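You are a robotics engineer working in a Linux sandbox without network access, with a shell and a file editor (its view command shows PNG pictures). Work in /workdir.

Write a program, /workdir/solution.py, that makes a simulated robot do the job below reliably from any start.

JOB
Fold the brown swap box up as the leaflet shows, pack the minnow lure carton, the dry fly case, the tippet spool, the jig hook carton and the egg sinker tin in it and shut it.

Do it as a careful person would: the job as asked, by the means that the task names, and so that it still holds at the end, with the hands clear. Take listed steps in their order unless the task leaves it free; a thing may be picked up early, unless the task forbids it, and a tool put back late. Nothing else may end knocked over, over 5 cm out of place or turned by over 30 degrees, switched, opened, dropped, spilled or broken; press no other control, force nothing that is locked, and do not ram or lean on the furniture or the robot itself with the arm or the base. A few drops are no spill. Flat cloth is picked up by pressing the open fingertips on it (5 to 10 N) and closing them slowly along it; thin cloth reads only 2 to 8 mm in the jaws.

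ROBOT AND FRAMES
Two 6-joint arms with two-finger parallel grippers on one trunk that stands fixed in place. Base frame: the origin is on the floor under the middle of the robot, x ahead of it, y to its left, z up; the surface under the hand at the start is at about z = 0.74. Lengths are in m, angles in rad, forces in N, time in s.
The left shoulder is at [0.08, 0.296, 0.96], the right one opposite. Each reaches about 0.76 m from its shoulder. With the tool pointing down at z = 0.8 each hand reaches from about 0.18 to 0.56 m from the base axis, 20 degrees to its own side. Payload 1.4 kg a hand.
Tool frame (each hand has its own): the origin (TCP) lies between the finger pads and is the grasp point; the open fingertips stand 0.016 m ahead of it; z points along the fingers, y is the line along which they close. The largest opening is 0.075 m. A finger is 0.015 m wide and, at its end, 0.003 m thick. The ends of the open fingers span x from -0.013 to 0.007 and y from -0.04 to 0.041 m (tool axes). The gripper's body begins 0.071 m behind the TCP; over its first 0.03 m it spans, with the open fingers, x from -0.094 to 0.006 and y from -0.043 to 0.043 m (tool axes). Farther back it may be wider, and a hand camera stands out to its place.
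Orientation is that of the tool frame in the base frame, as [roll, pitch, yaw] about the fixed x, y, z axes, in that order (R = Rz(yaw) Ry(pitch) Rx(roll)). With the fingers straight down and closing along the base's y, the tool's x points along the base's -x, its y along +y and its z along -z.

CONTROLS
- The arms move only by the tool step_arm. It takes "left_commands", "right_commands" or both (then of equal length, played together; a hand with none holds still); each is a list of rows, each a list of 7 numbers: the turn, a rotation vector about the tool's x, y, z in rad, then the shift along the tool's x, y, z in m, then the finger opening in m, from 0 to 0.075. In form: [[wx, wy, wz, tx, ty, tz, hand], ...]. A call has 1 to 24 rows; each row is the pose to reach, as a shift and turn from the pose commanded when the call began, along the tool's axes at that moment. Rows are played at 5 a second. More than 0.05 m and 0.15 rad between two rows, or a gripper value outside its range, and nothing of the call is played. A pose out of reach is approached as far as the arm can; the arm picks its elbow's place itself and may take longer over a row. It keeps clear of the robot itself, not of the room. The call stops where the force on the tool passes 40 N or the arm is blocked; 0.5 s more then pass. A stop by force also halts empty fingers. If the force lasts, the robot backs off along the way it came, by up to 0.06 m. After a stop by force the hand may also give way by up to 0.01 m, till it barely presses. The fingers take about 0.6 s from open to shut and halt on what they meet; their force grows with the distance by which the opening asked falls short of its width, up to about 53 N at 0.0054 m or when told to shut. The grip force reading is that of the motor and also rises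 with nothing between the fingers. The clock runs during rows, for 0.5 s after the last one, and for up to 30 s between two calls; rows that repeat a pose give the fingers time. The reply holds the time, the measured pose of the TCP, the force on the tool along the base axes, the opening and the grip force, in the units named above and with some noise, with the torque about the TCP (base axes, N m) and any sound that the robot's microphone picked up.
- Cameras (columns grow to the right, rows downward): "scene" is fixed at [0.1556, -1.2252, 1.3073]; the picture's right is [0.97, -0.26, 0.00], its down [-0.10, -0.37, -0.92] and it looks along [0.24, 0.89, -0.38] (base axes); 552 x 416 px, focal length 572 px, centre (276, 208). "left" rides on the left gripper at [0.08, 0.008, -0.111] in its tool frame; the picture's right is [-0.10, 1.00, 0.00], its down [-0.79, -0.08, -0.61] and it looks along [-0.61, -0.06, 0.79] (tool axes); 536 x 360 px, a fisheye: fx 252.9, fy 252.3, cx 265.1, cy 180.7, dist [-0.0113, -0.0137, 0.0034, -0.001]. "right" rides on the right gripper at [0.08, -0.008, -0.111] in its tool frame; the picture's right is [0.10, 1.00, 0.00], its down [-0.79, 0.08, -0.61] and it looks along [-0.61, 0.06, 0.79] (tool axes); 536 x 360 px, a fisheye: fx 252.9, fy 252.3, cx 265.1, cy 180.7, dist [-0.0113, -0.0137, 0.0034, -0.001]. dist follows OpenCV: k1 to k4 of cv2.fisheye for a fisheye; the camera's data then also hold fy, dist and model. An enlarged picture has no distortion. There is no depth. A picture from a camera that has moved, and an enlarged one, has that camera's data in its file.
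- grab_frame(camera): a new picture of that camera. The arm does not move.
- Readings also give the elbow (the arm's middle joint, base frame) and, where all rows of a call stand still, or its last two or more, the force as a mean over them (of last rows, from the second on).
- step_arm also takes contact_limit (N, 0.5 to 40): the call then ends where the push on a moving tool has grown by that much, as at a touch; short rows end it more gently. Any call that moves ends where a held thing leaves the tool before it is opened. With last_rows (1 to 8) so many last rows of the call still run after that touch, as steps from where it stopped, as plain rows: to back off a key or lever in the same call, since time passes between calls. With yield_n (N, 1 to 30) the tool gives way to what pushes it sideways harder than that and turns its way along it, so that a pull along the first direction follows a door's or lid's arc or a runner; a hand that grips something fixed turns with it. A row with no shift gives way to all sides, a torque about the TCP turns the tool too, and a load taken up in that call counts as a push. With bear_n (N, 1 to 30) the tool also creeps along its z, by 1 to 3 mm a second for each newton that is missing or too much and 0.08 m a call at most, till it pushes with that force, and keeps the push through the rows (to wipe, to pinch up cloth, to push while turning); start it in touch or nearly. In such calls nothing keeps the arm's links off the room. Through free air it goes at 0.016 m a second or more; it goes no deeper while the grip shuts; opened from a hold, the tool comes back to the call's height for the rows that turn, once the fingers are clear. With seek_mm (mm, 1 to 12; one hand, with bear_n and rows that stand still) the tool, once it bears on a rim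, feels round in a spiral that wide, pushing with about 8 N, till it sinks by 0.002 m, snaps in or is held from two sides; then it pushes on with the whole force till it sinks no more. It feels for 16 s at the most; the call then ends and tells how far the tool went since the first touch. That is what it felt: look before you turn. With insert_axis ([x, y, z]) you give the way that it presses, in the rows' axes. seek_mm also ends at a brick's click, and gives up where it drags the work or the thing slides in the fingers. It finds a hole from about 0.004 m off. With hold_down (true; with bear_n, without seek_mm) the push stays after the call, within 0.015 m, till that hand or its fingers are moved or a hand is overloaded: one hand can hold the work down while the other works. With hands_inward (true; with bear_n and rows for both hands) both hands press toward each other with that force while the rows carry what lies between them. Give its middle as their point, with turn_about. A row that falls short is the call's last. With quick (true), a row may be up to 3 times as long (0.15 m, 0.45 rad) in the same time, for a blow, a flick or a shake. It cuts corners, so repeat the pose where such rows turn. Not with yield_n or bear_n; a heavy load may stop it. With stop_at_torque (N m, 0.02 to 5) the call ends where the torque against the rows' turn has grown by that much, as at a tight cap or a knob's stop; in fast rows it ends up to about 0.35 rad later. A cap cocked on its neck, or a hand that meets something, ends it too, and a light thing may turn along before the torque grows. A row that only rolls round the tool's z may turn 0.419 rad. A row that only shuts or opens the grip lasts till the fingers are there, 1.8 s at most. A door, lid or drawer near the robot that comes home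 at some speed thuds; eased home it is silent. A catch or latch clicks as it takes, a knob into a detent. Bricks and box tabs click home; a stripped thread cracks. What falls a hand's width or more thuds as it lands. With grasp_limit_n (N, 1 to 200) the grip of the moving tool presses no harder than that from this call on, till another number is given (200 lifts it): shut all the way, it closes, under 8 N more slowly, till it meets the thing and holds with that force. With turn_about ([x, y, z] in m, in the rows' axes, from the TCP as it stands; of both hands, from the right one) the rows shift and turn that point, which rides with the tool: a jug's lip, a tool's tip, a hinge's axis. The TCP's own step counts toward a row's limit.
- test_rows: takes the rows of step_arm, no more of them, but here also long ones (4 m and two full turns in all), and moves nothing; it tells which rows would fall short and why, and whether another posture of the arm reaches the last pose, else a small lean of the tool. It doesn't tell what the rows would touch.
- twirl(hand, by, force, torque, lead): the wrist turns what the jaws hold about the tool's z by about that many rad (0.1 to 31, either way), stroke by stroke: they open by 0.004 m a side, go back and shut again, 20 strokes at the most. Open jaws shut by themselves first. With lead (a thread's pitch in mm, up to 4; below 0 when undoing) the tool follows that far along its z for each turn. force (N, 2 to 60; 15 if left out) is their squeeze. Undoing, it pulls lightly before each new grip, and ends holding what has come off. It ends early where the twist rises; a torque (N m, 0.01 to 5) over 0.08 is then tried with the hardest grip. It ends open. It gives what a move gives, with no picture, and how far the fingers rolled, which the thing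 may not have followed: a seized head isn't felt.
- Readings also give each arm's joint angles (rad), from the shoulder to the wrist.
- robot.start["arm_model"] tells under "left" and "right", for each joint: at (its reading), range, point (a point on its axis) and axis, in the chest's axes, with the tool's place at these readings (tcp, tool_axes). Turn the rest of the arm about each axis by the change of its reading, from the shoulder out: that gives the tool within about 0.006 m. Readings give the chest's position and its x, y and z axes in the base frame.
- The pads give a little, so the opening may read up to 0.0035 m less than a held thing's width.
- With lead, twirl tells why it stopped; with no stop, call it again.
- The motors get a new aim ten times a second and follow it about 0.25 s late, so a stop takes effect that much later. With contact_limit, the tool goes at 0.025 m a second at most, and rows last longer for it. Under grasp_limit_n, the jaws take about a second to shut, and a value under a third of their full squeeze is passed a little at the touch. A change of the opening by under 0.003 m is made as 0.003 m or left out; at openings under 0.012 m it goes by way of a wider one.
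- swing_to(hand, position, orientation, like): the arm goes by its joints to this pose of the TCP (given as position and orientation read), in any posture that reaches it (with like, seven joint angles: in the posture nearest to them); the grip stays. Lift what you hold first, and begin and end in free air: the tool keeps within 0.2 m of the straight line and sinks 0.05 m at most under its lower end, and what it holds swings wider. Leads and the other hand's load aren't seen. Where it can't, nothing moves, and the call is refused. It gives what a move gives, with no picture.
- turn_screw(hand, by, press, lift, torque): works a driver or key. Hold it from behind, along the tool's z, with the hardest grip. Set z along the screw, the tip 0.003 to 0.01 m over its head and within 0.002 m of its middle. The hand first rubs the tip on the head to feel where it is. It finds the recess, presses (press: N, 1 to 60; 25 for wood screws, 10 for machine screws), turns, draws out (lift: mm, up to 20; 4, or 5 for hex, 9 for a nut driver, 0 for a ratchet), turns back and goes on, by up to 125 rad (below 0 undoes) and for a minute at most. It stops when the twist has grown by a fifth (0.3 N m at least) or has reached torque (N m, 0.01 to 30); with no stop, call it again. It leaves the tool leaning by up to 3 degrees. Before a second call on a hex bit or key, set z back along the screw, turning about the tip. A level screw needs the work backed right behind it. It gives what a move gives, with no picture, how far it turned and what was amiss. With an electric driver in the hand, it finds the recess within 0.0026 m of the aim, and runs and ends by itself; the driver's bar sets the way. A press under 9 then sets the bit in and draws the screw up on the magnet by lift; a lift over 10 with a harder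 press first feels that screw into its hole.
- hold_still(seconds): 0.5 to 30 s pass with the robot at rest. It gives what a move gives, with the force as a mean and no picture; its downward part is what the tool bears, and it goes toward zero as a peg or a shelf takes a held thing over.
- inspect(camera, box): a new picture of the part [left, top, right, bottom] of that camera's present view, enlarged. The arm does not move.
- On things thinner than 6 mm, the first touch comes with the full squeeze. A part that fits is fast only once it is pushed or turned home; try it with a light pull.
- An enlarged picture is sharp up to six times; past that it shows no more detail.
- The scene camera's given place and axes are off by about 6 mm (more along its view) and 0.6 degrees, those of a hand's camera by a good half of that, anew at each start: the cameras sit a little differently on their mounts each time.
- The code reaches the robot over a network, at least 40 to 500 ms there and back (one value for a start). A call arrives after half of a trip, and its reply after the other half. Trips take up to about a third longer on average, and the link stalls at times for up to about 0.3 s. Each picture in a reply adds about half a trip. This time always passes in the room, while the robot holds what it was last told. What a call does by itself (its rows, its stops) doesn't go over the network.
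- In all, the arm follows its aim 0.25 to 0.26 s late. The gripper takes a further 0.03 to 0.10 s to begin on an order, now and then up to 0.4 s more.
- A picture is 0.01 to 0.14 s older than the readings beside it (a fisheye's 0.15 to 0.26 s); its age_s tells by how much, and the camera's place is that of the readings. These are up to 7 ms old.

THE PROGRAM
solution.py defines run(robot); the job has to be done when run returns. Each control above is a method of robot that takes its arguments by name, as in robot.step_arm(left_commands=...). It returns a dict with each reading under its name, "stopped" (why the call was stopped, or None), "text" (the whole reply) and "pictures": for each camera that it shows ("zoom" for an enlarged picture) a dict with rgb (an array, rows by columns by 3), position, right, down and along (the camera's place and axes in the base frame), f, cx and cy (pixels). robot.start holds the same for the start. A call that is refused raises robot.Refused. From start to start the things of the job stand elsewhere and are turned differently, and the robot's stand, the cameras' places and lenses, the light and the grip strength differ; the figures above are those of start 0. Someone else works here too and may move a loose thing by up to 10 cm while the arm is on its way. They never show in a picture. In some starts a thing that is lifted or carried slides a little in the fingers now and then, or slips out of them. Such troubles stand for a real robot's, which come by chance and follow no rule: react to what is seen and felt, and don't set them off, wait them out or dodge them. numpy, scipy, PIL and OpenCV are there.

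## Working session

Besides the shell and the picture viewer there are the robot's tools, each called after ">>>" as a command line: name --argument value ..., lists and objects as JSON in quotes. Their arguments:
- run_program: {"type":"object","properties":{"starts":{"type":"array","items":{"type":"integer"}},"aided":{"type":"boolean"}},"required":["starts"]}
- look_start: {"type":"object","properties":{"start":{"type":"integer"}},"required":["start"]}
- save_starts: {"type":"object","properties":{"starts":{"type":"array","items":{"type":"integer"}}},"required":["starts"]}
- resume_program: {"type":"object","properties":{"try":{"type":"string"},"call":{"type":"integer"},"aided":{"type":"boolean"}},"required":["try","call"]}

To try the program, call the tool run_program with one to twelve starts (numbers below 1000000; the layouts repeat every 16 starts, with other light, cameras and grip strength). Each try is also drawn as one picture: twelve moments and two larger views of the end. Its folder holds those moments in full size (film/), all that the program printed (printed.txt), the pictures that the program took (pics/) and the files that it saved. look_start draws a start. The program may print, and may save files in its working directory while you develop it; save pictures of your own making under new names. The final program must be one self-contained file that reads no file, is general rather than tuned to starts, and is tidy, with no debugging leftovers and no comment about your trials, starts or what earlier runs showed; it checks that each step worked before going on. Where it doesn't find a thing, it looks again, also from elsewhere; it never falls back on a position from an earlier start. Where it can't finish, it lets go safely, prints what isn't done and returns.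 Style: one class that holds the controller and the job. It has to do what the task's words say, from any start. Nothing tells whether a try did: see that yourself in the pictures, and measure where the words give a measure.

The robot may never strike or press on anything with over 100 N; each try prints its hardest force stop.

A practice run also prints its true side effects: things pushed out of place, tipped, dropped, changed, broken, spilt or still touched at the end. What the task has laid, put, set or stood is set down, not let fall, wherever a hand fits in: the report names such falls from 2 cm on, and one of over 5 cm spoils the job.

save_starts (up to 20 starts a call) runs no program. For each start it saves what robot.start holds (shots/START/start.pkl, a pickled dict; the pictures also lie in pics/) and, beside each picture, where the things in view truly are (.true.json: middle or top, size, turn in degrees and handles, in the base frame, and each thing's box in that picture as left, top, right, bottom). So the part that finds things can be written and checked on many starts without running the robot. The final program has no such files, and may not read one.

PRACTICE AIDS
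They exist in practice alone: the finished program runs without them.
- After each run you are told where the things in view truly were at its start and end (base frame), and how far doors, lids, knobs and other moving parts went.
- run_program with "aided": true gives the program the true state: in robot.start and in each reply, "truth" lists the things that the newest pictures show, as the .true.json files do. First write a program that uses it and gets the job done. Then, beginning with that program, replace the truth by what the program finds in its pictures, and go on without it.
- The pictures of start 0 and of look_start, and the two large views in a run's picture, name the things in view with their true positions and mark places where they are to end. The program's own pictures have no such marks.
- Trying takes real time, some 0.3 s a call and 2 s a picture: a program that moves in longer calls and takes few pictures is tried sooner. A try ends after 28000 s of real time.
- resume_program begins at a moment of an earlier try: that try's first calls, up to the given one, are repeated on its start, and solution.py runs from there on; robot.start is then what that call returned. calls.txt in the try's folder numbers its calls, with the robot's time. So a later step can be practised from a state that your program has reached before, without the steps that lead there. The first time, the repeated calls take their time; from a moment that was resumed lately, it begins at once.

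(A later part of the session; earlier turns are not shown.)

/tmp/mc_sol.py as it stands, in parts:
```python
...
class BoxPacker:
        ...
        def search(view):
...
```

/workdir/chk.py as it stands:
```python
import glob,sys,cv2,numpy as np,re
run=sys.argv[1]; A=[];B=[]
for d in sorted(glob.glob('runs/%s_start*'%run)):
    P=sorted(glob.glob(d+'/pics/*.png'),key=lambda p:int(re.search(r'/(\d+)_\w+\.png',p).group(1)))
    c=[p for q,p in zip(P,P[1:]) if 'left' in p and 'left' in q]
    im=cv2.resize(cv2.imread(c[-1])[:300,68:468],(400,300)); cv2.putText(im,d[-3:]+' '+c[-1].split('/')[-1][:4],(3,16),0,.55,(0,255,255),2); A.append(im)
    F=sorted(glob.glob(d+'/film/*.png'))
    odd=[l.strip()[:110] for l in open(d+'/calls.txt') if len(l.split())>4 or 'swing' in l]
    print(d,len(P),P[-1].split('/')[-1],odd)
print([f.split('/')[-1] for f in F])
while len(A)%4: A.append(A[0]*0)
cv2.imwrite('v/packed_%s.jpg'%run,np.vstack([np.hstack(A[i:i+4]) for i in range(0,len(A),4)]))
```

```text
truly, at the start (base frame, m): brown swap box middle [0.35, -0.24, 0.741], turned -180.0 degrees; minnow lure carton middle [0.454, 0.071, 0.76], turned -95.0 degrees; brown swap box inside top [0.35, -0.242, 0.743], turned -180.0 degrees; dry fly case middle [0.372, 0.118, 0.757], turned -95.0 degrees; tippet spool middle [0.208, 0.151, 0.756], turned -29.0 degrees; jig hook carton middle [0.365, 0.027, 0.757], turned -95.0 degrees; egg sinker tin middle [0.294, -0.01, 0.758], turned 167.0 degrees; brown swap box right side middle [0.227, -0.24, 0.741], turned to 0.0 degrees (shut 90.0, open 0.0); brown swap box right front ear middle [0.227, -0.135, 0.741], turned to -0.0 degrees (shut 90.0, open 0.0); brown swap box front wall middle [0.35, -0.137, 0.741], turned to -0.0 degrees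 (shut 90.0, open 0.0); brown swap box wall top middle [0.35, -0.112, 0.741], turned to -0.0 degrees (shut 90.0, open 0.0); brown swap box inner wall middle [0.35, -0.088, 0.741], turned to 0.0 degrees (shut 90.0, open 0.0); brown swap box right back ear middle [0.227, -0.343, 0.741], turned to 0.0 degrees (shut 90.0, open 0.0); brown swap box back wall middle [0.35, -0.344, 0.741], turned to -0.0 degrees (shut 90.0, open 0.0); brown swap box left side middle [0.473, -0.24, 0.741], turned to 0.0 degrees (shut 90.0, open 0.0); brown swap box left front ear middle [0.473, -0.135, 0.741], turned to -0.0 degrees (shut 90.0, open 0.0)
truly, at the end (base frame, m): brown swap box middle [0.382, -0.167, 0.741], turned 171.0 degrees; brown swap box inside top [0.382, -0.169, 0.743], turned 171.0 degrees; brown swap box back wall middle [0.369, -0.249, 0.763], turned to 87.0 degrees (shut 90.0, open 0.0); brown swap box right back ear middle [0.294, -0.232, 0.763], turned to 89.3 degrees (shut 90.0, open 0.0); brown swap box lid middle [0.381, -0.174, 0.785], turned to 92.8 degrees (shut 90.0, open 0.0); brown swap box right lid wing middle [0.285, -0.156, 0.768], turned to 87.5 degrees (shut 90.0, open 0.0); brown swap box right side middle [0.282, -0.151, 0.763], turned to 89.4 degrees (shut 90.0, open 0.0); brown swap box left side middle [0.483, -0.183, 0.763], turned to 89.1 degrees (shut 90.0, open 0.0); swap goods board middle [0.349, 0.08, 0.744], turned -95.0 degrees; brown swap box wall top middle [0.395, -0.089, 0.785], turned to 81.0 degrees (shut 90.0, open 0.0); box leaflet middle [0.652, -0.26, 0.873], turned -97.0 degrees; brown swap box lid flap middle [0.394, -0.098, 0.768], turned to 86.6 degrees (shut 90.0, open 0.0); brown swap box inner wall middle [0.394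, -0.093, 0.764], turned to 98.0 degrees (shut 90.0, open 0.0); brown swap box right front ear middle [0.321, -0.078, 0.763], turned to 89.5 degrees (shut 90.0, open 0.0); brown swap box front wall middle [0.395, -0.086, 0.763], turned to 89.4 degrees (shut 90.0, open 0.0)
truly, parts that move: brown swap box right side turns from 90 (shut) to 0 (open) degrees: 0 at the start, 0 to 141 on the way, 89.4 at the end; brown swap box right front ear turns from 90 (shut) to 0 (open) degrees: -0 at the start, -13.9 to 154.3 on the way, 89.5 at the end; brown swap box front wall turns from 90 (shut) to 0 (open) degrees: -0 at the start, -1.7 to 91 on the way, 89.4 at the end; brown swap box wall top turns from 90 (shut) to 0 (open) degrees: -0 at the start, -0.3 to 97 on the way, 81 at the end; brown swap box inner wall turns from 90 (shut) to 0 (open) degrees: 0 at the start, -0.1 to 106.2 on the way, 98 at the end; brown swap box right back ear turns from 90 (shut) to 0 (open) degrees: 0 at the start, -13.9 to 150.4 on the way, 89.3 at the end; brown swap box back wall turns from 90 (shut) to 0 (open) degrees: -0 at the start, -0.3 to 90.6 on the way, 87 at the end; brown swap box left side turns from 90 (shut) to 0 (open) degrees: 0 at the start, 0 to 143.6 on the way, 89.1 at the end
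The box is folded, packed and shut.

start 640024: the program ran to its end; ended at 1353 s after 756 calls; force stops 0; side effects: none; picture: runs/086_start640024/film.png
truly, at the start (base frame, m): brown swap box middle [0.5, -0.24, 0.741], turned -180.0 degrees; minnow lure carton middle [0.606, 0.083, 0.76], turned -87.0 degrees; brown swap box inside top [0.5, -0.242, 0.743], turned -180.0 degrees; dry fly case middle [0.519, 0.118, 0.757], turned -87.0 degrees; tippet spool middle [0.438, 0.162, 0.757], turned 106.0 degrees; jig hook carton middle [0.524, 0.027, 0.757], turned -87.0 degrees; egg sinker tin middle [0.459, -0.011, 0.758], turned 98.0 degrees; brown swap box right front ear middle [0.377, -0.135, 0.741], turned to -0.0 degrees (shut 90.0, open 0.0); brown swap box right side middle [0.377, -0.24, 0.741], turned to 0.0 degrees (shut 90.0, open 0.0); brown swap box front wall middle [0.5, -0.137, 0.741], turned to -0.0 degrees (shut 90.0, open 0.0); brown swap box wall top middle [0.5, -0.112, 0.741], turned to -0.0 degrees (shut 90.0, open 0.0); brown swap box inner wall middle [0.5, -0.088, 0.741], turned to 0.0 degrees (shut 90.0, open 0.0); brown swap box right back ear middle [0.377, -0.343, 0.741], turned to 0.0 degrees (shut 90.0, open 0.0); swap goods board middle [0.501, 0.077, 0.744], turned -87.0 degrees; brown swap box back wall middle [0.5, -0.344, 0.741], turned to -0.0 degrees (shut 90.0, open 0.0); brown swap box left front ear middle [0.623, -0.135, 0.741], turned to -0.0 degrees (shut 90.0, open 0.0)
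truly, at the end (base frame, m): brown swap box middle [0.39, -0.168, 0.741], turned 172.0 degrees; brown swap box inside top [0.39, -0.17, 0.743], turned 172.0 degrees; brown swap box back wall middle [0.378, -0.25, 0.763], turned to 87.0 degrees (shut 90.0, open 0.0); brown swap box right back ear middle [0.302, -0.235, 0.763], turned to 89.3 degrees (shut 90.0, open 0.0); brown swap box lid middle [0.389, -0.175, 0.785], turned to 92.8 degrees (shut 90.0, open 0.0); brown swap box right lid wing middle [0.292, -0.158, 0.768], turned to 87.5 degrees (shut 90.0, open 0.0); brown swap box right side middle [0.289, -0.153, 0.763], turned to 90.0 degrees (shut 90.0, open 0.0); brown swap box left side middle [0.491, -0.183, 0.763], turned to 89.1 degrees (shut 90.0, open 0.0); brown swap box wall top middle [0.401, -0.09, 0.785], turned to 80.2 degrees (shut 90.0, open 0.0); brown swap box lid flap middle [0.4, -0.099, 0.768], turned to 86.6 degrees (shut 90.0, open 0.0); brown swap box inner wall middle [0.401, -0.094, 0.765], turned to 98.7 degrees (shut 90.0, open 0.0); brown swap box right front ear middle [0.328, -0.08, 0.763], turned to 89.6 degrees (shut 90.0, open 0.0); brown swap box front wall middle [0.402, -0.087, 0.763], turned to 89.4 degrees (shut 90.0, open 0.0)
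truly, parts that move: brown swap box right front ear turns from 90 (shut) to 0 (open) degrees: -0 at the start, -11.9 to 153.5 on the way, 89.6 at the end; brown swap box right side turns from 90 (shut) to 0 (open) degrees: 0 at the start, 0 to 140 on the way, 90 at the end; brown swap box front wall turns from 90 (shut) to 0 (open) degrees: -0 at the start, -1 to 91.1 on the way, 89.4 at the end; brown swap box wall top turns from 90 (shut) to 0 (open) degrees: -0 at the start, -0 to 97.3 on the way, 80.2 at the end; brown swap box inner wall turns from 90 (shut) to 0 (open) degrees: 0 at the start, 0 to 107.4 on the way, 98.7 at the end; brown swap box right back ear turns from 90 (shut) to 0 (open) degrees: 0 at the start, -11.9 to 150.9 on the way, 89.3 at the end; brown swap box back wall turns from 90 (shut) to 0 (open) degrees: -0 at the start, -0 to 90.6 on the way, 87 at the end; brown swap box left front ear turns from 90 (shut) to 0 (open) degrees: -0 at the start, -26.9 to 157.1 on the way, 89.5 at the end
The box is folded, packed and shut.

start 640026: the program ran to its end; ended at 1745 s after 872 calls; force stops 0; side effects: none; picture: runs/086_start640026/film.png
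truly, at the start (base frame, m): brown swap box middle [0.35, -0.19, 0.741], turned -180.0 degrees; minnow lure carton middle [0.455, 0.13, 0.76], turned -90.0 degrees; brown swap box inside top [0.35, -0.192, 0.743], turned -180.0 degrees; dry fly case middle [0.37, 0.17, 0.757], turned -90.0 degrees; tippet spool middle [0.452, 0.041, 0.757], turned 84.0 degrees; jig hook carton middle [0.37, 0.078, 0.757], turned -90.0 degrees; egg sinker tin middle [0.266, 0.142, 0.758], turned 81.0 degrees; swap goods board middle [0.35, 0.13, 0.744], turned -90.0 degrees; brown swap box front wall middle [0.35, -0.087, 0.741], turned to -0.0 degrees (shut 90.0, open 0.0); brown swap box right side middle [0.227, -0.19, 0.741], turned to 0.0 degrees (shut 90.0, open 0.0); brown swap box wall top middle [0.35, -0.062, 0.741], turned to -0.0 degrees (shut 90.0, open 0.0); brown swap box right front ear middle [0.227, -0.085, 0.741], turned to -0.0 degrees (shut 90.0, open 0.0); brown swap box inner wall middle [0.35, -0.038, 0.741], turned to 0.0 degrees (shut 90.0, open 0.0); brown swap box back wall middle [0.35, -0.294, 0.741], turned to -0.0 degrees (shut 90.0, open 0.0); brown swap box right back ear middle [0.227, -0.293, 0.741], turned to 0.0 degrees (shut 90.0, open 0.0); brown swap box left side middle [0.473, -0.19, 0.741], turned to 0.0 degrees (shut 90.0, open 0.0)
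truly, at the end (base frame, m): brown swap box middle [0.403, -0.168, 0.741], turned 175.0 degrees; brown swap box inside top [0.403, -0.169, 0.743], turned 175.0 degrees; brown swap box right back ear middle [0.319, -0.239, 0.763], turned to 89.3 degrees (shut 90.0, open 0.0); brown swap box back wall middle [0.395, -0.25, 0.763], turned to 87.0 degrees (shut 90.0, open 0.0); brown swap box lid middle [0.403, -0.175, 0.785], turned to 92.8 degrees (shut 90.0, open 0.0); brown swap box right lid wing middle [0.305, -0.163, 0.768], turned to 87.4 degrees (shut 90.0, open 0.0); brown swap box right side middle [0.302, -0.158, 0.763], turned to 89.6 degrees (shut 90.0, open 0.0); swap goods board middle [0.35, 0.13, 0.744], turned -90.0 degrees; brown swap box left side middle [0.505, -0.177, 0.763], turned to 89.1 degrees (shut 90.0, open 0.0); brown swap box wall top middle [0.41, -0.089, 0.785], turned to 83.3 degrees (shut 90.0, open 0.0); box leaflet middle [0.643, -0.231, 0.873], turned -89.0 degrees; brown swap box lid flap middle [0.41, -0.098, 0.768], turned to 86.6 degrees (shut 90.0, open 0.0); brown swap box right front ear middle [0.336, -0.083, 0.763], turned to 89.5 degrees (shut 90.0, open 0.0); brown swap box inner wall middle [0.41, -0.093, 0.764], turned to 95.7 degrees (shut 90.0, open 0.0); brown swap box front wall middle [0.411, -0.086, 0.763], turned to 89.4 degrees (shut 90.0, open 0.0)
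truly, parts that move: brown swap box front wall turns from 90 (shut) to 0 (open) degrees: -0 at the start, -0.9 to 90.9 on the way, 89.4 at the end; brown swap box right side turns from 90 (shut) to 0 (open) degrees: 0 at the start, 0 to 139.8 on the way, 89.6 at the end; brown swap box wall top turns from 90 (shut) to 0 (open) degrees: -0 at the start, -0 to 97.9 on the way, 83.3 at the end; brown swap box right front ear turns from 90 (shut) to 0 (open) degrees: -0 at the start, -11.3 to 152.3 on the way, 89.5 at the end; brown swap box inner wall turns from 90 (shut) to 0 (open) degrees: 0 at the start, 0 to 106 on the way, 95.7 at the end; brown swap box back wall turns from 90 (shut) to 0 (open) degrees: -0 at the start, -0.1 to 90.7 on the way, 87 at the end; brown swap box right back ear turns from 90 (shut) to 0 (open) degrees: 0 at the start, -11.3 to 154.5 on the way, 89.3 at the end; brown swap box left side turns from 90 (shut) to 0 (open) degrees: 0 at the start, 0 to 145.5 on the way, 89.1 at the end
The box is folded, packed and shut.

start 640027: the program ran to its end; ended at 1342 s after 722 calls; force stops 0; side effects: none; picture: runs/086_start640027/film.png
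truly, at the start (base frame, m): brown swap box middle [0.4, -0.19, 0.741], turned -180.0 degrees; minnow lure carton middle [0.505, 0.13, 0.76], turned -90.0 degrees; brown swap box inside top [0.4, -0.192, 0.743], turned -180.0 degrees; dry fly case middle [0.42, 0.17, 0.757], turned -90.0 degrees; tippet spool middle [0.506, 0.03, 0.756], turned -71.0 degrees; jig hook carton middle [0.42, 0.078, 0.757], turned -90.0 degrees; egg sinker tin middle [0.351, 0.072, 0.758], turned -84.0 degrees; swap goods board middle [0.4, 0.13, 0.744], turned -90.0 degrees; brown swap box right front ear middle [0.277, -0.085, 0.741], turned to -0.0 degrees (shut 90.0, open 0.0); brown swap box right side middle [0.277, -0.19, 0.741], turned to 0.0 degrees (shut 90.0, open 0.0); brown swap box front wall middle [0.4, -0.087, 0.741], turned to -0.0 degrees (shut 90.0, open 0.0); brown swap box wall top middle [0.4, -0.062, 0.741], turned to -0.0 degrees (shut 90.0, open 0.0); brown swap box inner wall middle [0.4, -0.038, 0.741], turned to 0.0 degrees (shut 90.0, open 0.0); brown swap box right back ear middle [0.277, -0.293, 0.741], turned to 0.0 degrees (shut 90.0, open 0.0); brown swap box back wall middle [0.4, -0.294, 0.741], turned to -0.0 degrees (shut 90.0, open 0.0); brown swap box left front ear middle [0.523, -0.085, 0.741], turned to -0.0 degrees (shut 90.0, open 0.0)
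truly, at the end (base frame, m): brown swap box middle [0.391, -0.18, 0.741], turned 170.0 degrees; brown swap box inside top [0.391, -0.182, 0.743], turned 170.0 degrees; brown swap box back wall middle [0.377, -0.262, 0.763], turned to 87.0 degrees (shut 90.0, open 0.0); brown swap box right back ear middle [0.302, -0.245, 0.763], turned to 89.3 degrees (shut 90.0, open 0.0); brown swap box lid middle [0.39, -0.188, 0.785], turned to 92.9 degrees (shut 90.0, open 0.0); brown swap box right lid wing middle [0.294, -0.168, 0.768], turned to 87.8 degrees (shut 90.0, open 0.0); brown swap box right side middle [0.291, -0.163, 0.763], turned to 89.1 degrees (shut 90.0, open 0.0); swap goods board middle [0.4, 0.13, 0.744], turned -90.0 degrees; brown swap box left side middle [0.492, -0.198, 0.763], turned to 89.1 degrees (shut 90.0, open 0.0); brown swap box wall top middle [0.404, -0.103, 0.785], turned to 80.7 degrees (shut 90.0, open 0.0); brown swap box lid flap middle [0.403, -0.111, 0.767], turned to 86.5 degrees (shut 90.0, open 0.0); brown swap box inner wall middle [0.404, -0.107, 0.765], turned to 98.2 degrees (shut 90.0, open 0.0); brown swap box right front ear middle [0.331, -0.091, 0.763], turned to 89.5 degrees (shut 90.0, open 0.0); brown swap box front wall middle [0.405, -0.1, 0.763], turned to 89.4 degrees (shut 90.0, open 0.0)
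truly, parts that move: brown swap box right front ear turns from 90 (shut) to 0 (open) degrees: -0 at the start, -8.5 to 158.4 on the way, 89.5 at the end; brown swap box right side turns from 90 (shut) to 0 (open) degrees: 0 at the start, 0 to 138.4 on the way, 89.1 at the end; brown swap box front wall turns from 90 (shut) to 0 (open) degrees: -0 at the start, -0.8 to 91 on the way, 89.4 at the end; brown swap box wall top turns from 90 (shut) to 0 (open) degrees: -0 at the start, -0 to 96.8 on the way, 80.7 at the end; brown swap box inner wall turns from 90 (shut) to 0 (open) degrees: 0 at the start, 0 to 107.5 on the way, 98.2 at the end; brown swap box right back ear turns from 90 (shut) to 0 (open) degrees: 0 at the start, -8.4 to 154.1 on the way, 89.3 at the end; brown swap box back wall turns from 90 (shut) to 0 (open) degrees: -0 at the start, -0.1 to 90.6 on the way, 87 at the end; brown swap box left front ear turns from 90 (shut) to 0 (open) degrees: -0 at the start, -25.3 to 158.7 on the way, 89.5 at the end
The box is folded, packed and shut.

start 640028: the program ran to its end; ended at 1476 s after 805 calls; force stops 0; side effects: none; picture: runs/086_start640028/film.png
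truly, at the start (base frame, m): brown swap box middle [0.5, -0.24, 0.741], turned -180.0 degrees; minnow lure carton middle [0.605, 0.08, 0.76], turned -90.0 degrees; brown swap box inside top [0.5, -0.242, 0.743], turned -180.0 degrees; dry fly case middle [0.52, 0.12, 0.757], turned -90.0 degrees; tippet spool middle [0.418, 0.174, 0.757], turned -19.0 degrees; jig hook carton middle [0.52, 0.028, 0.757], turned -90.0 degrees; egg sinker tin middle [0.435, 0.091, 0.758], turned -160.0 degrees; brown swap box right side middle [0.377, -0.24, 0.741], turned to 0.0 degrees (shut 90.0, open 0.0); brown swap box right front ear middle [0.377, -0.135, 0.741], turned to -0.0 degrees (shut 90.0, open 0.0); brown swap box right back ear middle [0.377, -0.343, 0.741], turned to 0.0 degrees (shut 90.0, open 0.0); brown swap box front wall middle [0.5, -0.137, 0.741], turned to -0.0 degrees (shut 90.0, open 0.0); brown swap box wall top middle [0.5, -0.112, 0.741], turned to -0.0 degrees (shut 90.0, open 0.0); brown swap box back wall middle [0.5, -0.344, 0.741], turned to -0.0 degrees (shut 90.0, open 0.0); brown swap box inner wall middle [0.5, -0.088, 0.741], turned to 0.0 degrees (shut 90.0, open 0.0); brown swap box right lid wing middle [0.387, -0.444, 0.741], turned to 0.0 degrees (shut 90.0, open 0.0); brown swap box lid middle [0.5, -0.442, 0.741], turned to 0.0 degrees (shut 90.0, open 0.0)
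truly, at the end (base frame, m): brown swap box middle [0.387, -0.179, 0.741], turned 172.0 degrees; brown swap box inside top [0.387, -0.181, 0.743], turned 172.0 degrees; brown swap box back wall middle [0.375, -0.261, 0.763], turned to 87.0 degrees (shut 90.0, open 0.0); brown swap box right back ear middle [0.299, -0.245, 0.763], turned to 89.3 degrees (shut 90.0, open 0.0); brown swap box lid middle [0.386, -0.186, 0.785], turned to 92.8 degrees (shut 90.0, open 0.0); brown swap box right lid wing middle [0.29, -0.169, 0.768], turned to 87.3 degrees (shut 90.0, open 0.0); brown swap box right side middle [0.286, -0.164, 0.763], turned to 89.1 degrees (shut 90.0, open 0.0); brown swap box left side middle [0.488, -0.194, 0.763], turned to 89.1 degrees (shut 90.0, open 0.0); brown swap box wall top middle [0.399, -0.101, 0.785], turned to 81.4 degrees (shut 90.0, open 0.0); brown swap box lid flap middle [0.397, -0.109, 0.768], turned to 86.6 degrees (shut 90.0, open 0.0); brown swap box inner wall middle [0.398, -0.105, 0.764], turned to 97.5 degrees (shut 90.0, open 0.0); brown swap box right front ear middle [0.325, -0.09, 0.763], turned to 89.5 degrees (shut 90.0, open 0.0); brown swap box front wall middle [0.399, -0.098, 0.763], turned to 89.4 degrees (shut 90.0, open 0.0)
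truly, parts that move: brown swap box right side turns from 90 (shut) to 0 (open) degrees: 0 at the start, 0 to 142.4 on the way, 89.1 at the end; brown swap box right front ear turns from 90 (shut) to 0 (open) degrees: -0 at the start, -18.3 to 151.7 on the way, 89.5 at the end; brown swap box right back ear turns from 90 (shut) to 0 (open) degrees: 0 at the start, -18.3 to 148.1 on the way, 89.3 at the end; brown swap box front wall turns from 90 (shut) to 0 (open) degrees: -0 at the start, -0.7 to 90.9 on the way, 89.4 at the end; brown swap box wall top turns from 90 (shut) to 0 (open) degrees: -0 at the start, -0 to 97.5 on the way, 81.4 at the end; brown swap box back wall turns from 90 (shut) to 0 (open) degrees: -0 at the start, -0 to 90.6 on the way, 87 at the end; brown swap box inner wall turns from 90 (shut) to 0 (open) degrees: 0 at the start, 0 to 107 on the way, 97.5 at the end; brown swap box right lid wing turns from 90 (shut) to 0 (open) degrees: 0 at the start, -0.7 to 146.4 on the way, 87.3 at the end
The box is folded, packed and shut.

start 640030: the program ran to its end; ended at 1818 s after 902 calls; force stops 0; side effects: none; picture: runs/086_start640030/film.png
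truly, at the start (base frame, m): brown swap box middle [0.45, -0.29, 0.741], turned -180.0 degrees; minnow lure carton middle [0.566, 0.007, 0.76], turned -100.0 degrees; brown swap box inside top [0.45, -0.292, 0.743], turned -180.0 degrees; dry fly case middle [0.488, 0.06, 0.757], turned -100.0 degrees; tippet spool middle [0.401, -0.023, 0.757], turned 109.0 degrees; jig hook carton middle [0.473, -0.031, 0.757], turned -100.0 degrees; egg sinker tin middle [0.313, 0.052, 0.755], turned 3.0 degrees; brown swap box right side middle [0.327, -0.29, 0.741], turned to 0.0 degrees (shut 90.0, open 0.0); brown swap box right front ear middle [0.327, -0.185, 0.741], turned to -0.0 degrees (shut 90.0, open 0.0); brown swap box front wall middle [0.45, -0.187, 0.741], turned to -0.0 degrees (shut 90.0, open 0.0); brown swap box right back ear middle [0.327, -0.393, 0.741], turned to 0.0 degrees (shut 90.0, open 0.0); brown swap box wall top middle [0.45, -0.162, 0.741], turned to -0.0 degrees (shut 90.0, open 0.0); brown swap box inner wall middle [0.45, -0.138, 0.741], turned to 0.0 degrees (shut 90.0, open 0.0); brown swap box back wall middle [0.45, -0.394, 0.741], turned to -0.0 degrees (shut 90.0, open 0.0); brown swap box right lid wing middle [0.337, -0.494, 0.741], turned to 0.0 degrees (shut 90.0, open 0.0); brown swap box left side middle [0.573, -0.29, 0.741], turned to 0.0 degrees (shut 90.0, open 0.0)
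truly, at the end (base frame, m): brown swap box middle [0.354, -0.214, 0.741], turned 162.0 degrees; brown swap box inside top [0.354, -0.216, 0.743], turned 162.0 degrees; brown swap box back wall middle [0.328, -0.292, 0.763], turned to 87.1 degrees (shut 90.0, open 0.0); brown swap box right back ear middle [0.256, -0.264, 0.763], turned to 89.3 degrees (shut 90.0, open 0.0); brown swap box lid middle [0.352, -0.221, 0.783], turned to 93.7 degrees (shut 90.0, open 0.0); brown swap box left side middle [0.451, -0.246, 0.763], turned to 89.3 degrees (shut 90.0, open 0.0); brown swap box right lid wing middle [0.26, -0.187, 0.767], turned to 87.4 degrees (shut 90.0, open 0.0); brown swap box right side middle [0.258, -0.182, 0.763], turned to 89.5 degrees (shut 90.0, open 0.0); brown swap box wall top middle [0.379, -0.139, 0.785], turned to 82.0 degrees (shut 90.0, open 0.0); brown swap box lid flap middle [0.376, -0.147, 0.765], turned to 85.8 degrees (shut 90.0, open 0.0); brown swap box inner wall middle [0.378, -0.143, 0.764], turned to 97.0 degrees (shut 90.0, open 0.0); brown swap box front wall middle [0.38, -0.136, 0.763], turned to 89.4 degrees (shut 90.0, open 0.0); brown swap box right front ear middle [0.308, -0.116, 0.763], turned to 89.5 degrees (shut 90.0, open 0.0)
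truly, parts that move: brown swap box right side turns from 90 (shut) to 0 (open) degrees: 0 at the start, 0 to 140.2 on the way, 89.5 at the end; brown swap box right front ear turns from 90 (shut) to 0 (open) degrees: -0 at the start, -12.3 to 157.1 on the way, 89.5 at the end; brown swap box front wall turns from 90 (shut) to 0 (open) degrees: -0 at the start, -1 to 91 on the way, 89.4 at the end; brown swap box right back ear turns from 90 (shut) to 0 (open) degrees: 0 at the start, -12.3 to 146.7 on the way, 89.3 at the end; brown swap box wall top turns from 90 (shut) to 0 (open) degrees: -0 at the start, -0 to 97 on the way, 82 at the end; brown swap box inner wall turns from 90 (shut) to 0 (open) degrees: 0 at the start, 0 to 106.5 on the way, 97 at the end; brown swap box back wall turns from 90 (shut) to 0 (open) degrees: -0 at the start, -0 to 90.6 on the way, 87.1 at the end; brown swap box right lid wing turns from 90 (shut) to 0 (open) degrees: 0 at the start, 0 to 147.6 on the way, 87.4 at the end
The box is folded, packed and shut.
```

```bash
cd /workdir && python3 chk.py 086 && python3 - <<'E'
import glob,cv2,numpy as np,re
A=[]
for d in sorted(glob.glob('runs/086_start*')):
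    F=sorted(glob.glob(d+'/film/*.png'))
    e=cv2.resize(cv2.imread(F[-1]),(480,300)); cv2.putText(e,d[-3:],(3,16),0,.55,(0,255,255),2); A.append(e)
cv2.imwrite('v/end_086.jpg',np.vstack([np.hstack(A[i:i+4]) for i in range(0,12,4)]))
E
cmp solution.py bak/solution_085.py && echo unchanged; grep -nE "open\(|truth|imwrite|pickle|np\.load|imread|TODO|debug" solution.py; grep -c "^class " solution.py; grep -n "print(" solution.py; head -20 solution.py; sed -n 2125,2178p solution.py
```

```text
runs/086_start640006 173 872_left.png ['364 740.2 s swing_to', '365 741.1 s swing_to', '599 1232.9 s swing_to', '600 1233.8 s swing_to']
runs/086_start640008 160 776_left.png ['355 650.3 s swing_to', '356 651.0 s swing_to']
runs/086_start640011 163 768_left.png ['342 646.2 s swing_to', '343 647.0 s swing_to']
runs/086_start640012 198 973_left.png ['346 706.1 s swing_to', '347 707.0 s swing_to', '352 714.4 s swing_to', '353 715.4 s swing_to', '552 1160.5 s swing_to', '553 1161.5 s swing_to', '682 1341.6 s swing_to', '683 1342.6 s swing_to', '842 1582.2 s swing_to', '843 1583.1 s swing_to']
runs/086_start640017 184 894_left.png ['414 778.9 s swing_to', '415 779.8 s swing_to', '418 784.2 s swing_to', '419 785.1 s swing_to']
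runs/086_start640022 172 829_left.png ['54 69.6 s swing_to', '55 70.4 s swing_to', '405 685.7 s swing_to', '406 686.5 s swing_to']
runs/086_start640023 178 833_left.png ['431 843.8 s swing_to', '432 844.7 s swing_to']
runs/086_start640024 174 811_left.png []
runs/086_start640026 195 934_left.png ['274 550.5 s swing_to', '275 551.5 s swing_to', '442 892.2 s swing_to', '443 893.2 s swing_to', '446 897.9 s swing_to', '447 898.9 s swing_to']
runs/086_start640027 159 777_left.png ['333 645.0 s swing_to', '334 645.9 s swing_to']
runs/086_start640028 186 862_left.png ['363 683.4 s swing_to', '364 684.2 s swing_to', '368 689.4 s swing_to', '369 690.3 s swing_to']
runs/086_start640030 200 965_left.png ['451 913.9 s swing_to', '452 914.8 s swing_to', '651 1382.5 s swing_to', '652 1383.5 s swing_to']
['00_0s.png', '01_51s.png', '02_96s.png', '03_158s.png', '04_253s.png', '05_419s.png', '06_625s.png', '07_865s.png', '08_1066s.png', '09_1316s.png', '10_1538s.png', '11_1818s.png']
unchanged
1
2393:                print("Stopped because %s. Not done: %s." % (trouble, "; ".join(words for _, words in steps[i:])))
2396:        print("The box is folded, packed and shut.")
"""Fold a flat mailer blank into a box, pack five goods into it and shut it."""
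import contextlib
import itertools
import math
from types import SimpleNamespace

import cv2
import numpy as np
from scipy import ndimage
from scipy.sparse.csgraph import dijkstra
from scipy.spatial import cKDTree
from scipy.spatial.transform import Rotation

HANDS = ("left", "right")
OTHER = {"left": "right", "right": "left"}
JOINTS = [0, 1, 3, 4, 5, 6]
TABLE = 0.74
CARD = 0.003
BOARD = 0.008
HEADROOM = 0.04
    def locate(self, *names):
        """Find goods afresh with the left hand's camera: from where it is, from above where they were or seem to be,
        then from other places. What was laid in the box and shows nowhere else is still there.
        Tells whether all were found."""
        def search(view):
            self.loosen(0.002, 1)
            agree, count = self.fit_box(view, 0.6)
            if count > 300 and agree < 0.42 * count:
                self.look("left")
            for name in list(hints):
                score, share, place, thing = *self.spot(view, GOODS[name], hints[name]), GOODS[name]
                for shape in upset(thing) if score < 0.7 else ():
                    other = self.spot(view, shape, hints[name])
                    if other[0] > max(0.8, score):
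                        score, share, place, thing = *other, shape
                close = view.camera == "left" and np.linalg.norm(place[:2] - self.tool("left")[0][:2]) < 0.17
                credible = agree > 0.6 * count or name not in self.laid or self.fits(thing, place)
                if close and credible and score > max(0.55, 1.42 - share):
                    self.goods[name], self.shapes[name] = place, thing
                    del hints[name]
                elif score > 0.4:
                    hints[name] = place

        def as_laid(names):
            yaw = math.degrees(self.x[5])
            return {name: vec(*self.world(self.laid[name])[:2], yaw) for name in names if name in self.laid}

        hints = {name: self.goods.pop(name, (self.home + BOARD_MIDDLE) * (1, 1, 0)) for name in names}
        hints.update(as_laid(names))
        search(self.shoot("left"))
        for turn, offset in ((-60, None), (0, None), (-60, (-0.1, 0.32)), (60, None), (0, (0.08, 0.3)),
                             (-90, (0, 0.08)), (90, (0, 0.42)), (-100, None), (0, (0.15, 0.15)), (0, (-0.12, 0.15)),
                             (100, None)):
            if not hints:
                break
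            x, y = self.home[:2] + offset if offset else next(iter(hints.values()))[:2]
            if self.oversee("left", vec(x, y, TABLE), 0.11, turn):
                search(self.shoot("left"))
                if hints and turn == 0:
                    search(self.zoom(self.home + (0, 0.25, 0), 0.3))
        self.goods.update(as_laid(hints))
        return all(name in self.goods for name in names)

    # ------------------------------------------------------------------ packing

    def fits(self, thing, place):
        """Tells whether a thing at a place lies in the box, clear of where the lid, its wings and its flap come."""
        x, y, _ = self.local(thing.rim @ rz(place[2]).T + self.foot(place)).T
        return np.abs(x).max() < 0.09 and -0.086 < y.min() and y.max() < 0.065 and thing.height < HEADROOM

    def packed(self, name):
        return name in self.goods and self.fits(self.shapes[name], self.goods[name])

    def clearance(self, name, points):
```

View /workdir/v/packed_086.jpg

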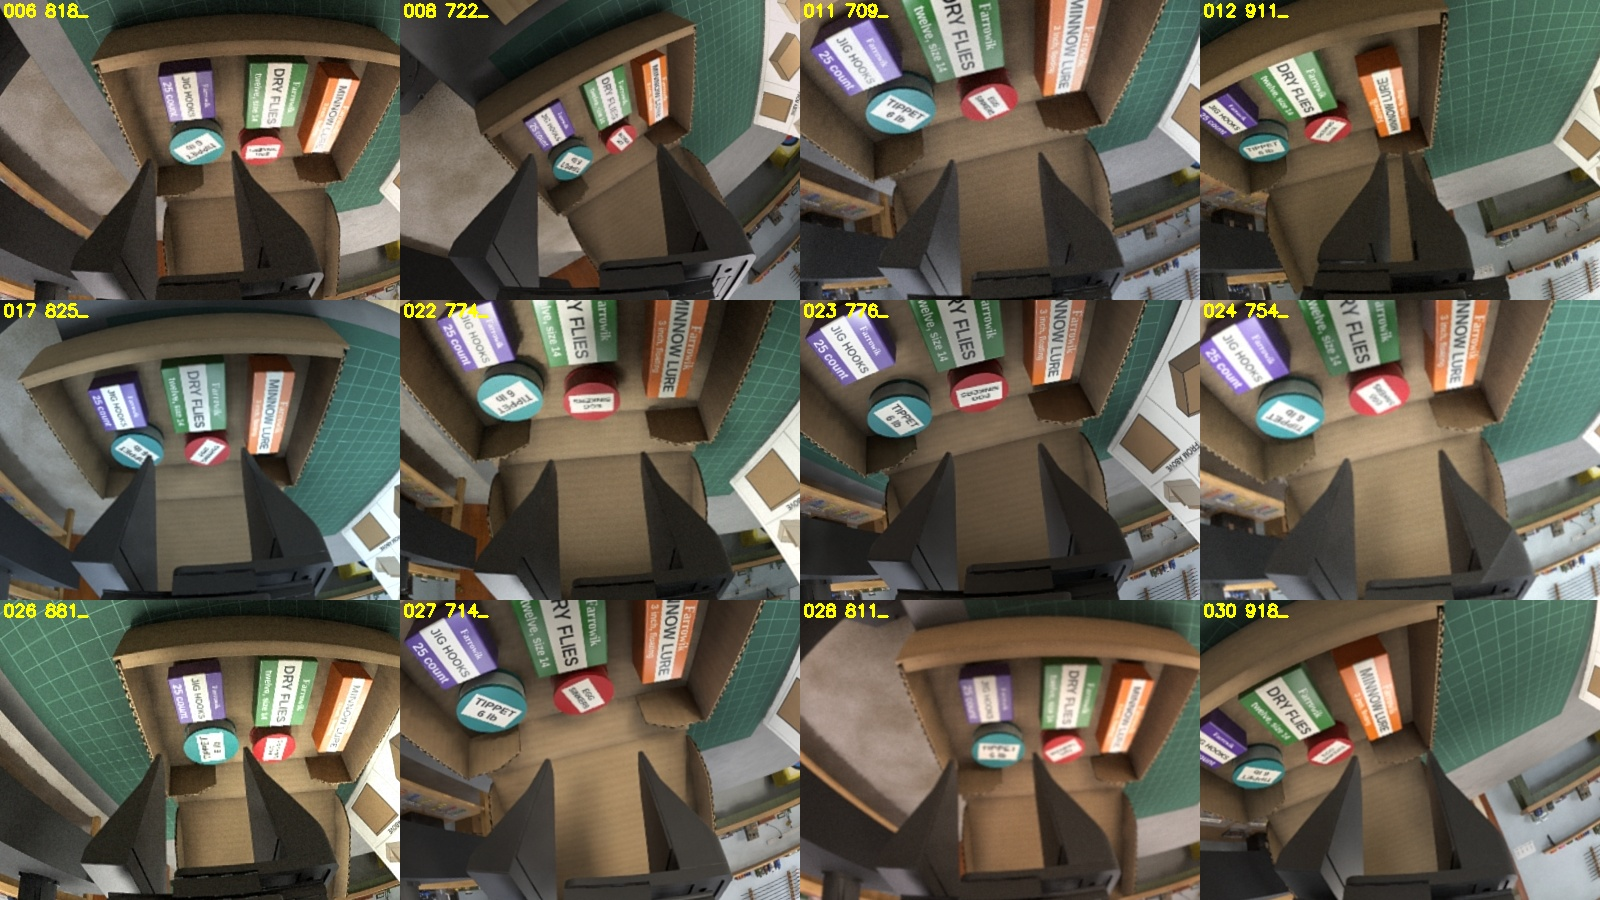

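View /workdir/v/end_086.jpg

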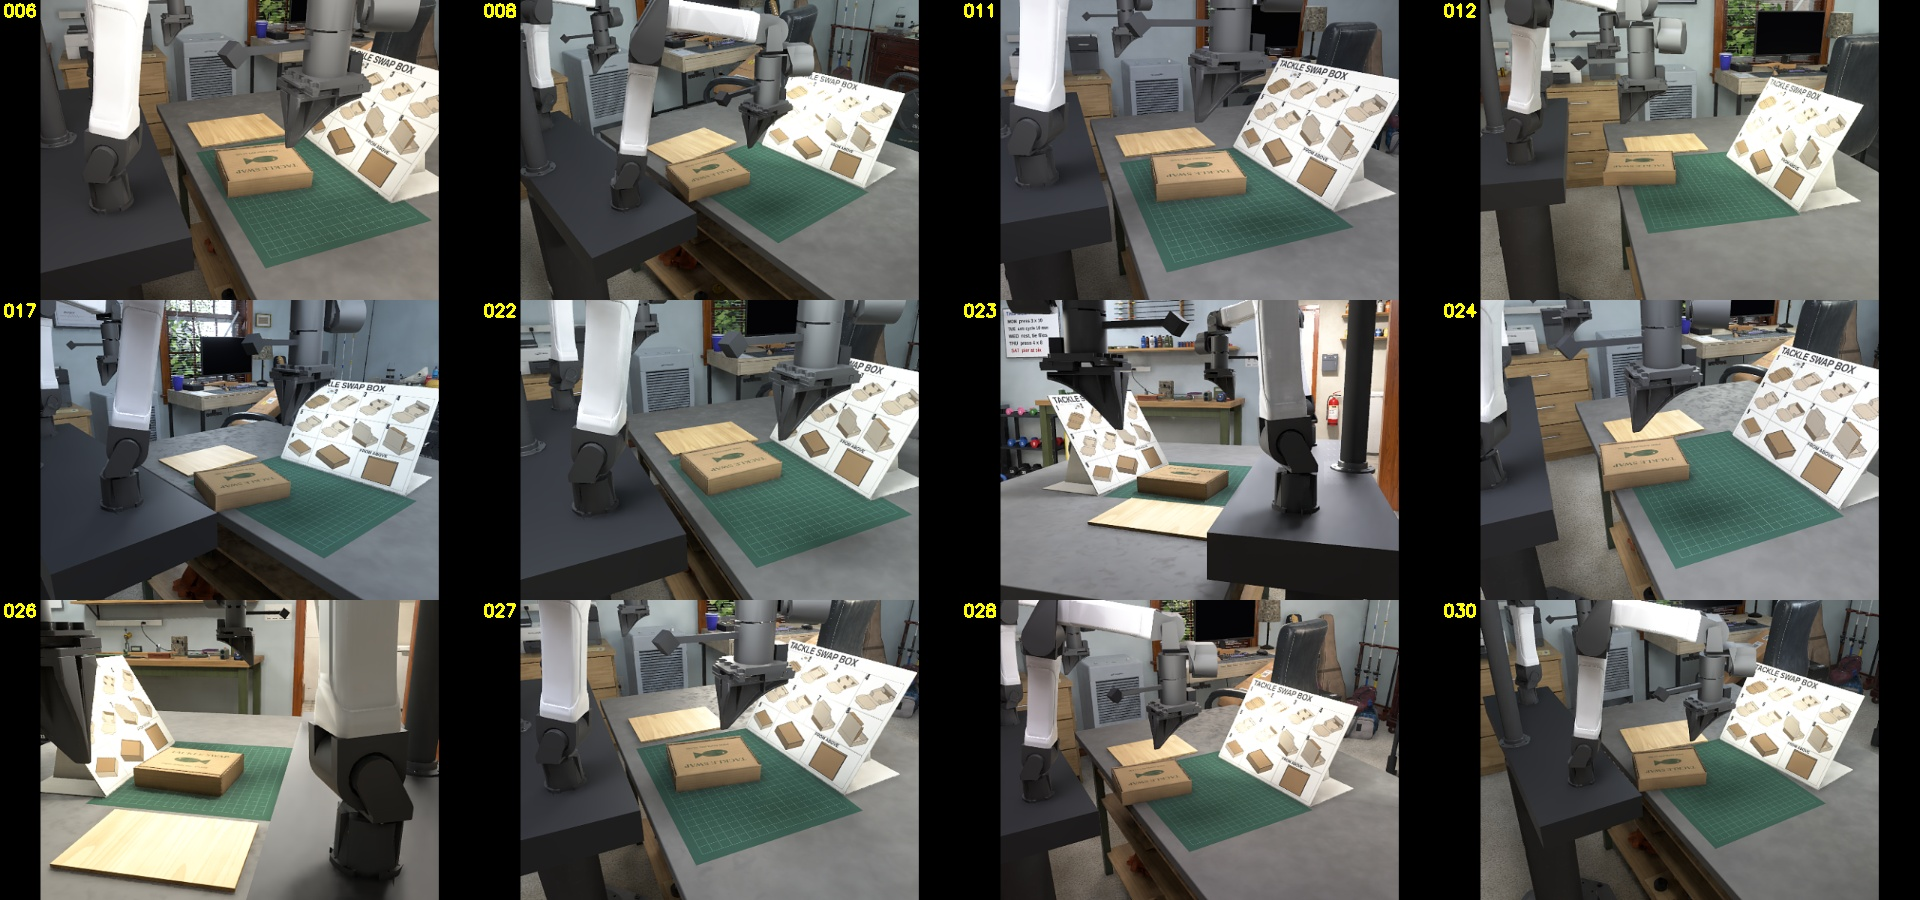

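```bash
cd /workdir && python3 - <<'E'
import glob,cv2,numpy as np,re
def sheet(items,out):
    rows=[]
    for run,s,c in items:
        d='runs/%s_start%s'%(run,s)
        P=sorted(glob.glob(d+'/pics/*.png'),key=lambda p:int(re.search(r'/(\d+)_\w+\.png',p).group(1)))
        P=[p for p in P if not p.split('/')[-1].startswith('000_')]
        L=[l.split() for l in open(d+'/calls.txt')]
        shots=[int(l[0]) for l in L if l[3] in('grab_frame','inspect')]
        print(s,len(P),len(shots))
        i=np.searchsorted(shots,c)+len(P)-len(shots)
        A=[]
        for k,p in enumerate(P[i-2:i+3]):
            im=cv2.resize(cv2.imread(p),(390,262)); cv2.putText(im,s[-3:]+' '+p.split('/')[-1][:-4]+(' before' if k<2 else ' after'),(3,16),0,.55,(0,255,255),2); A.append(im)
        rows.append(np.hstack(A))
    cv2.imwrite(out,np.vstack(rows))
sheet([('086','640006',599),('086','640012',552),('086','640012',682),('086','640012',842),('086','640030',651),('085','640001',839),('085','640009',720)],'v/late_086.jpg')
E
```

```text
640006 170 170
640012 195 195
640012 195 195
640012 195 195
640030 197 197
640001 207 207
640009 194 194
```

View /workdir/v/late_086.jpg

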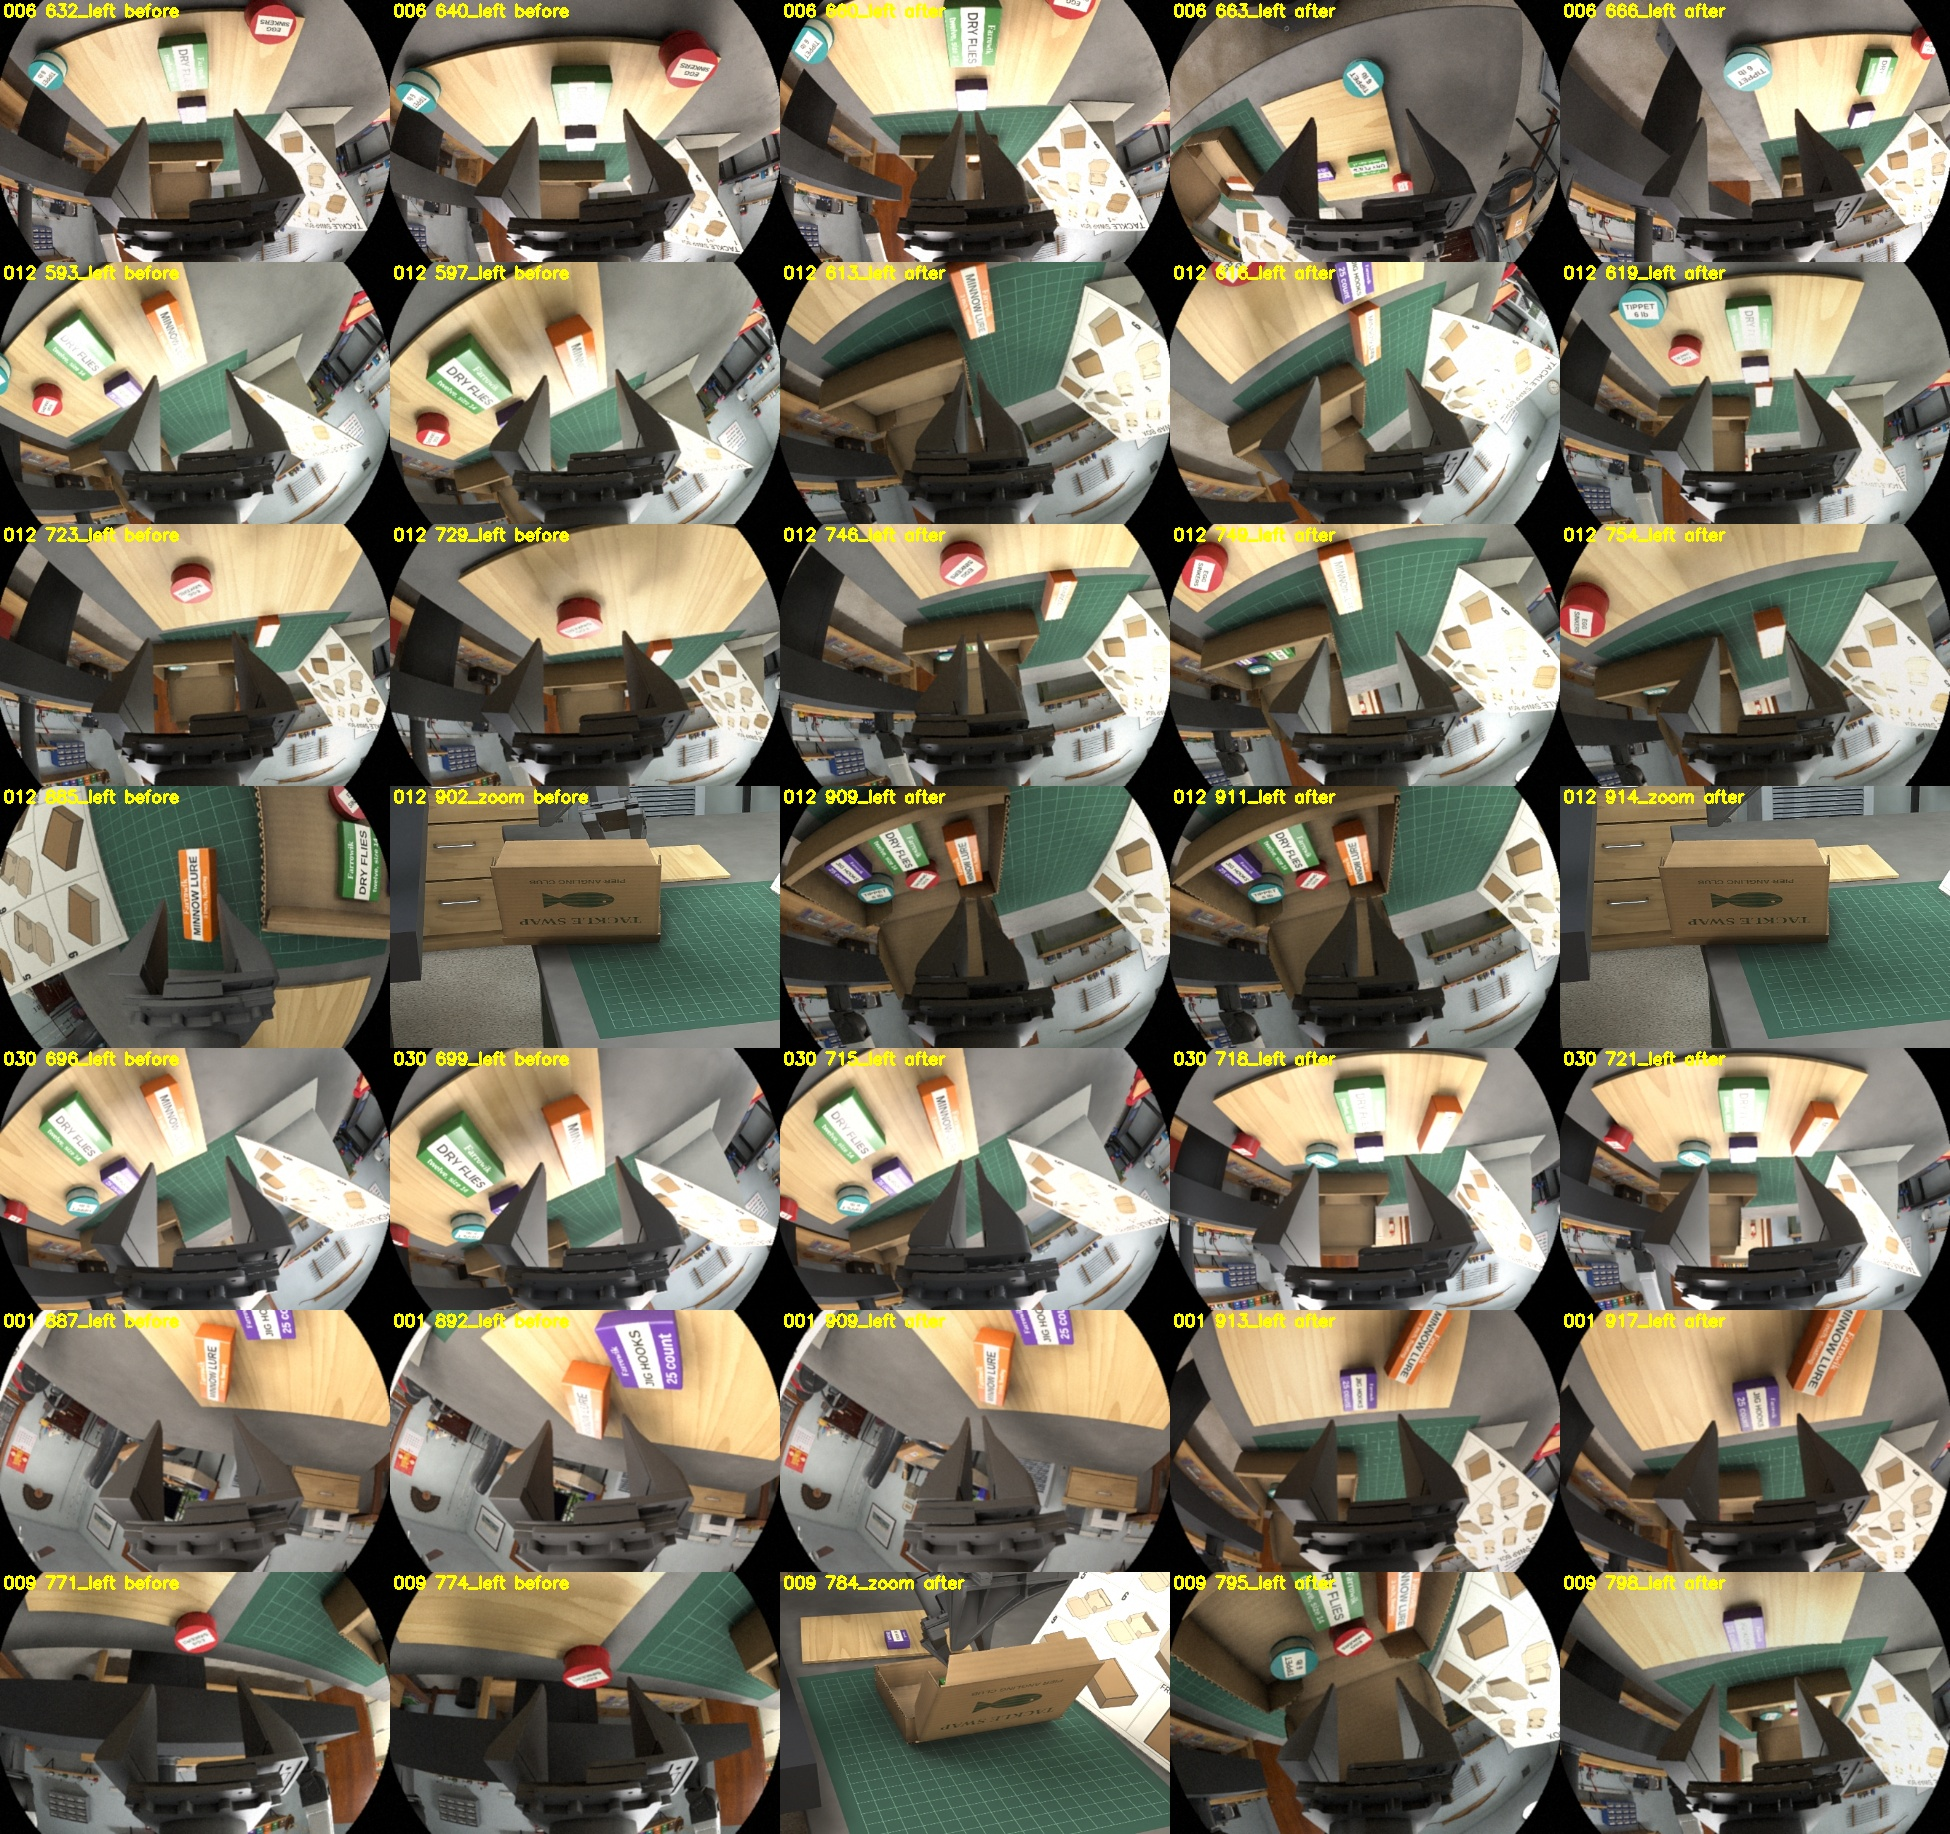

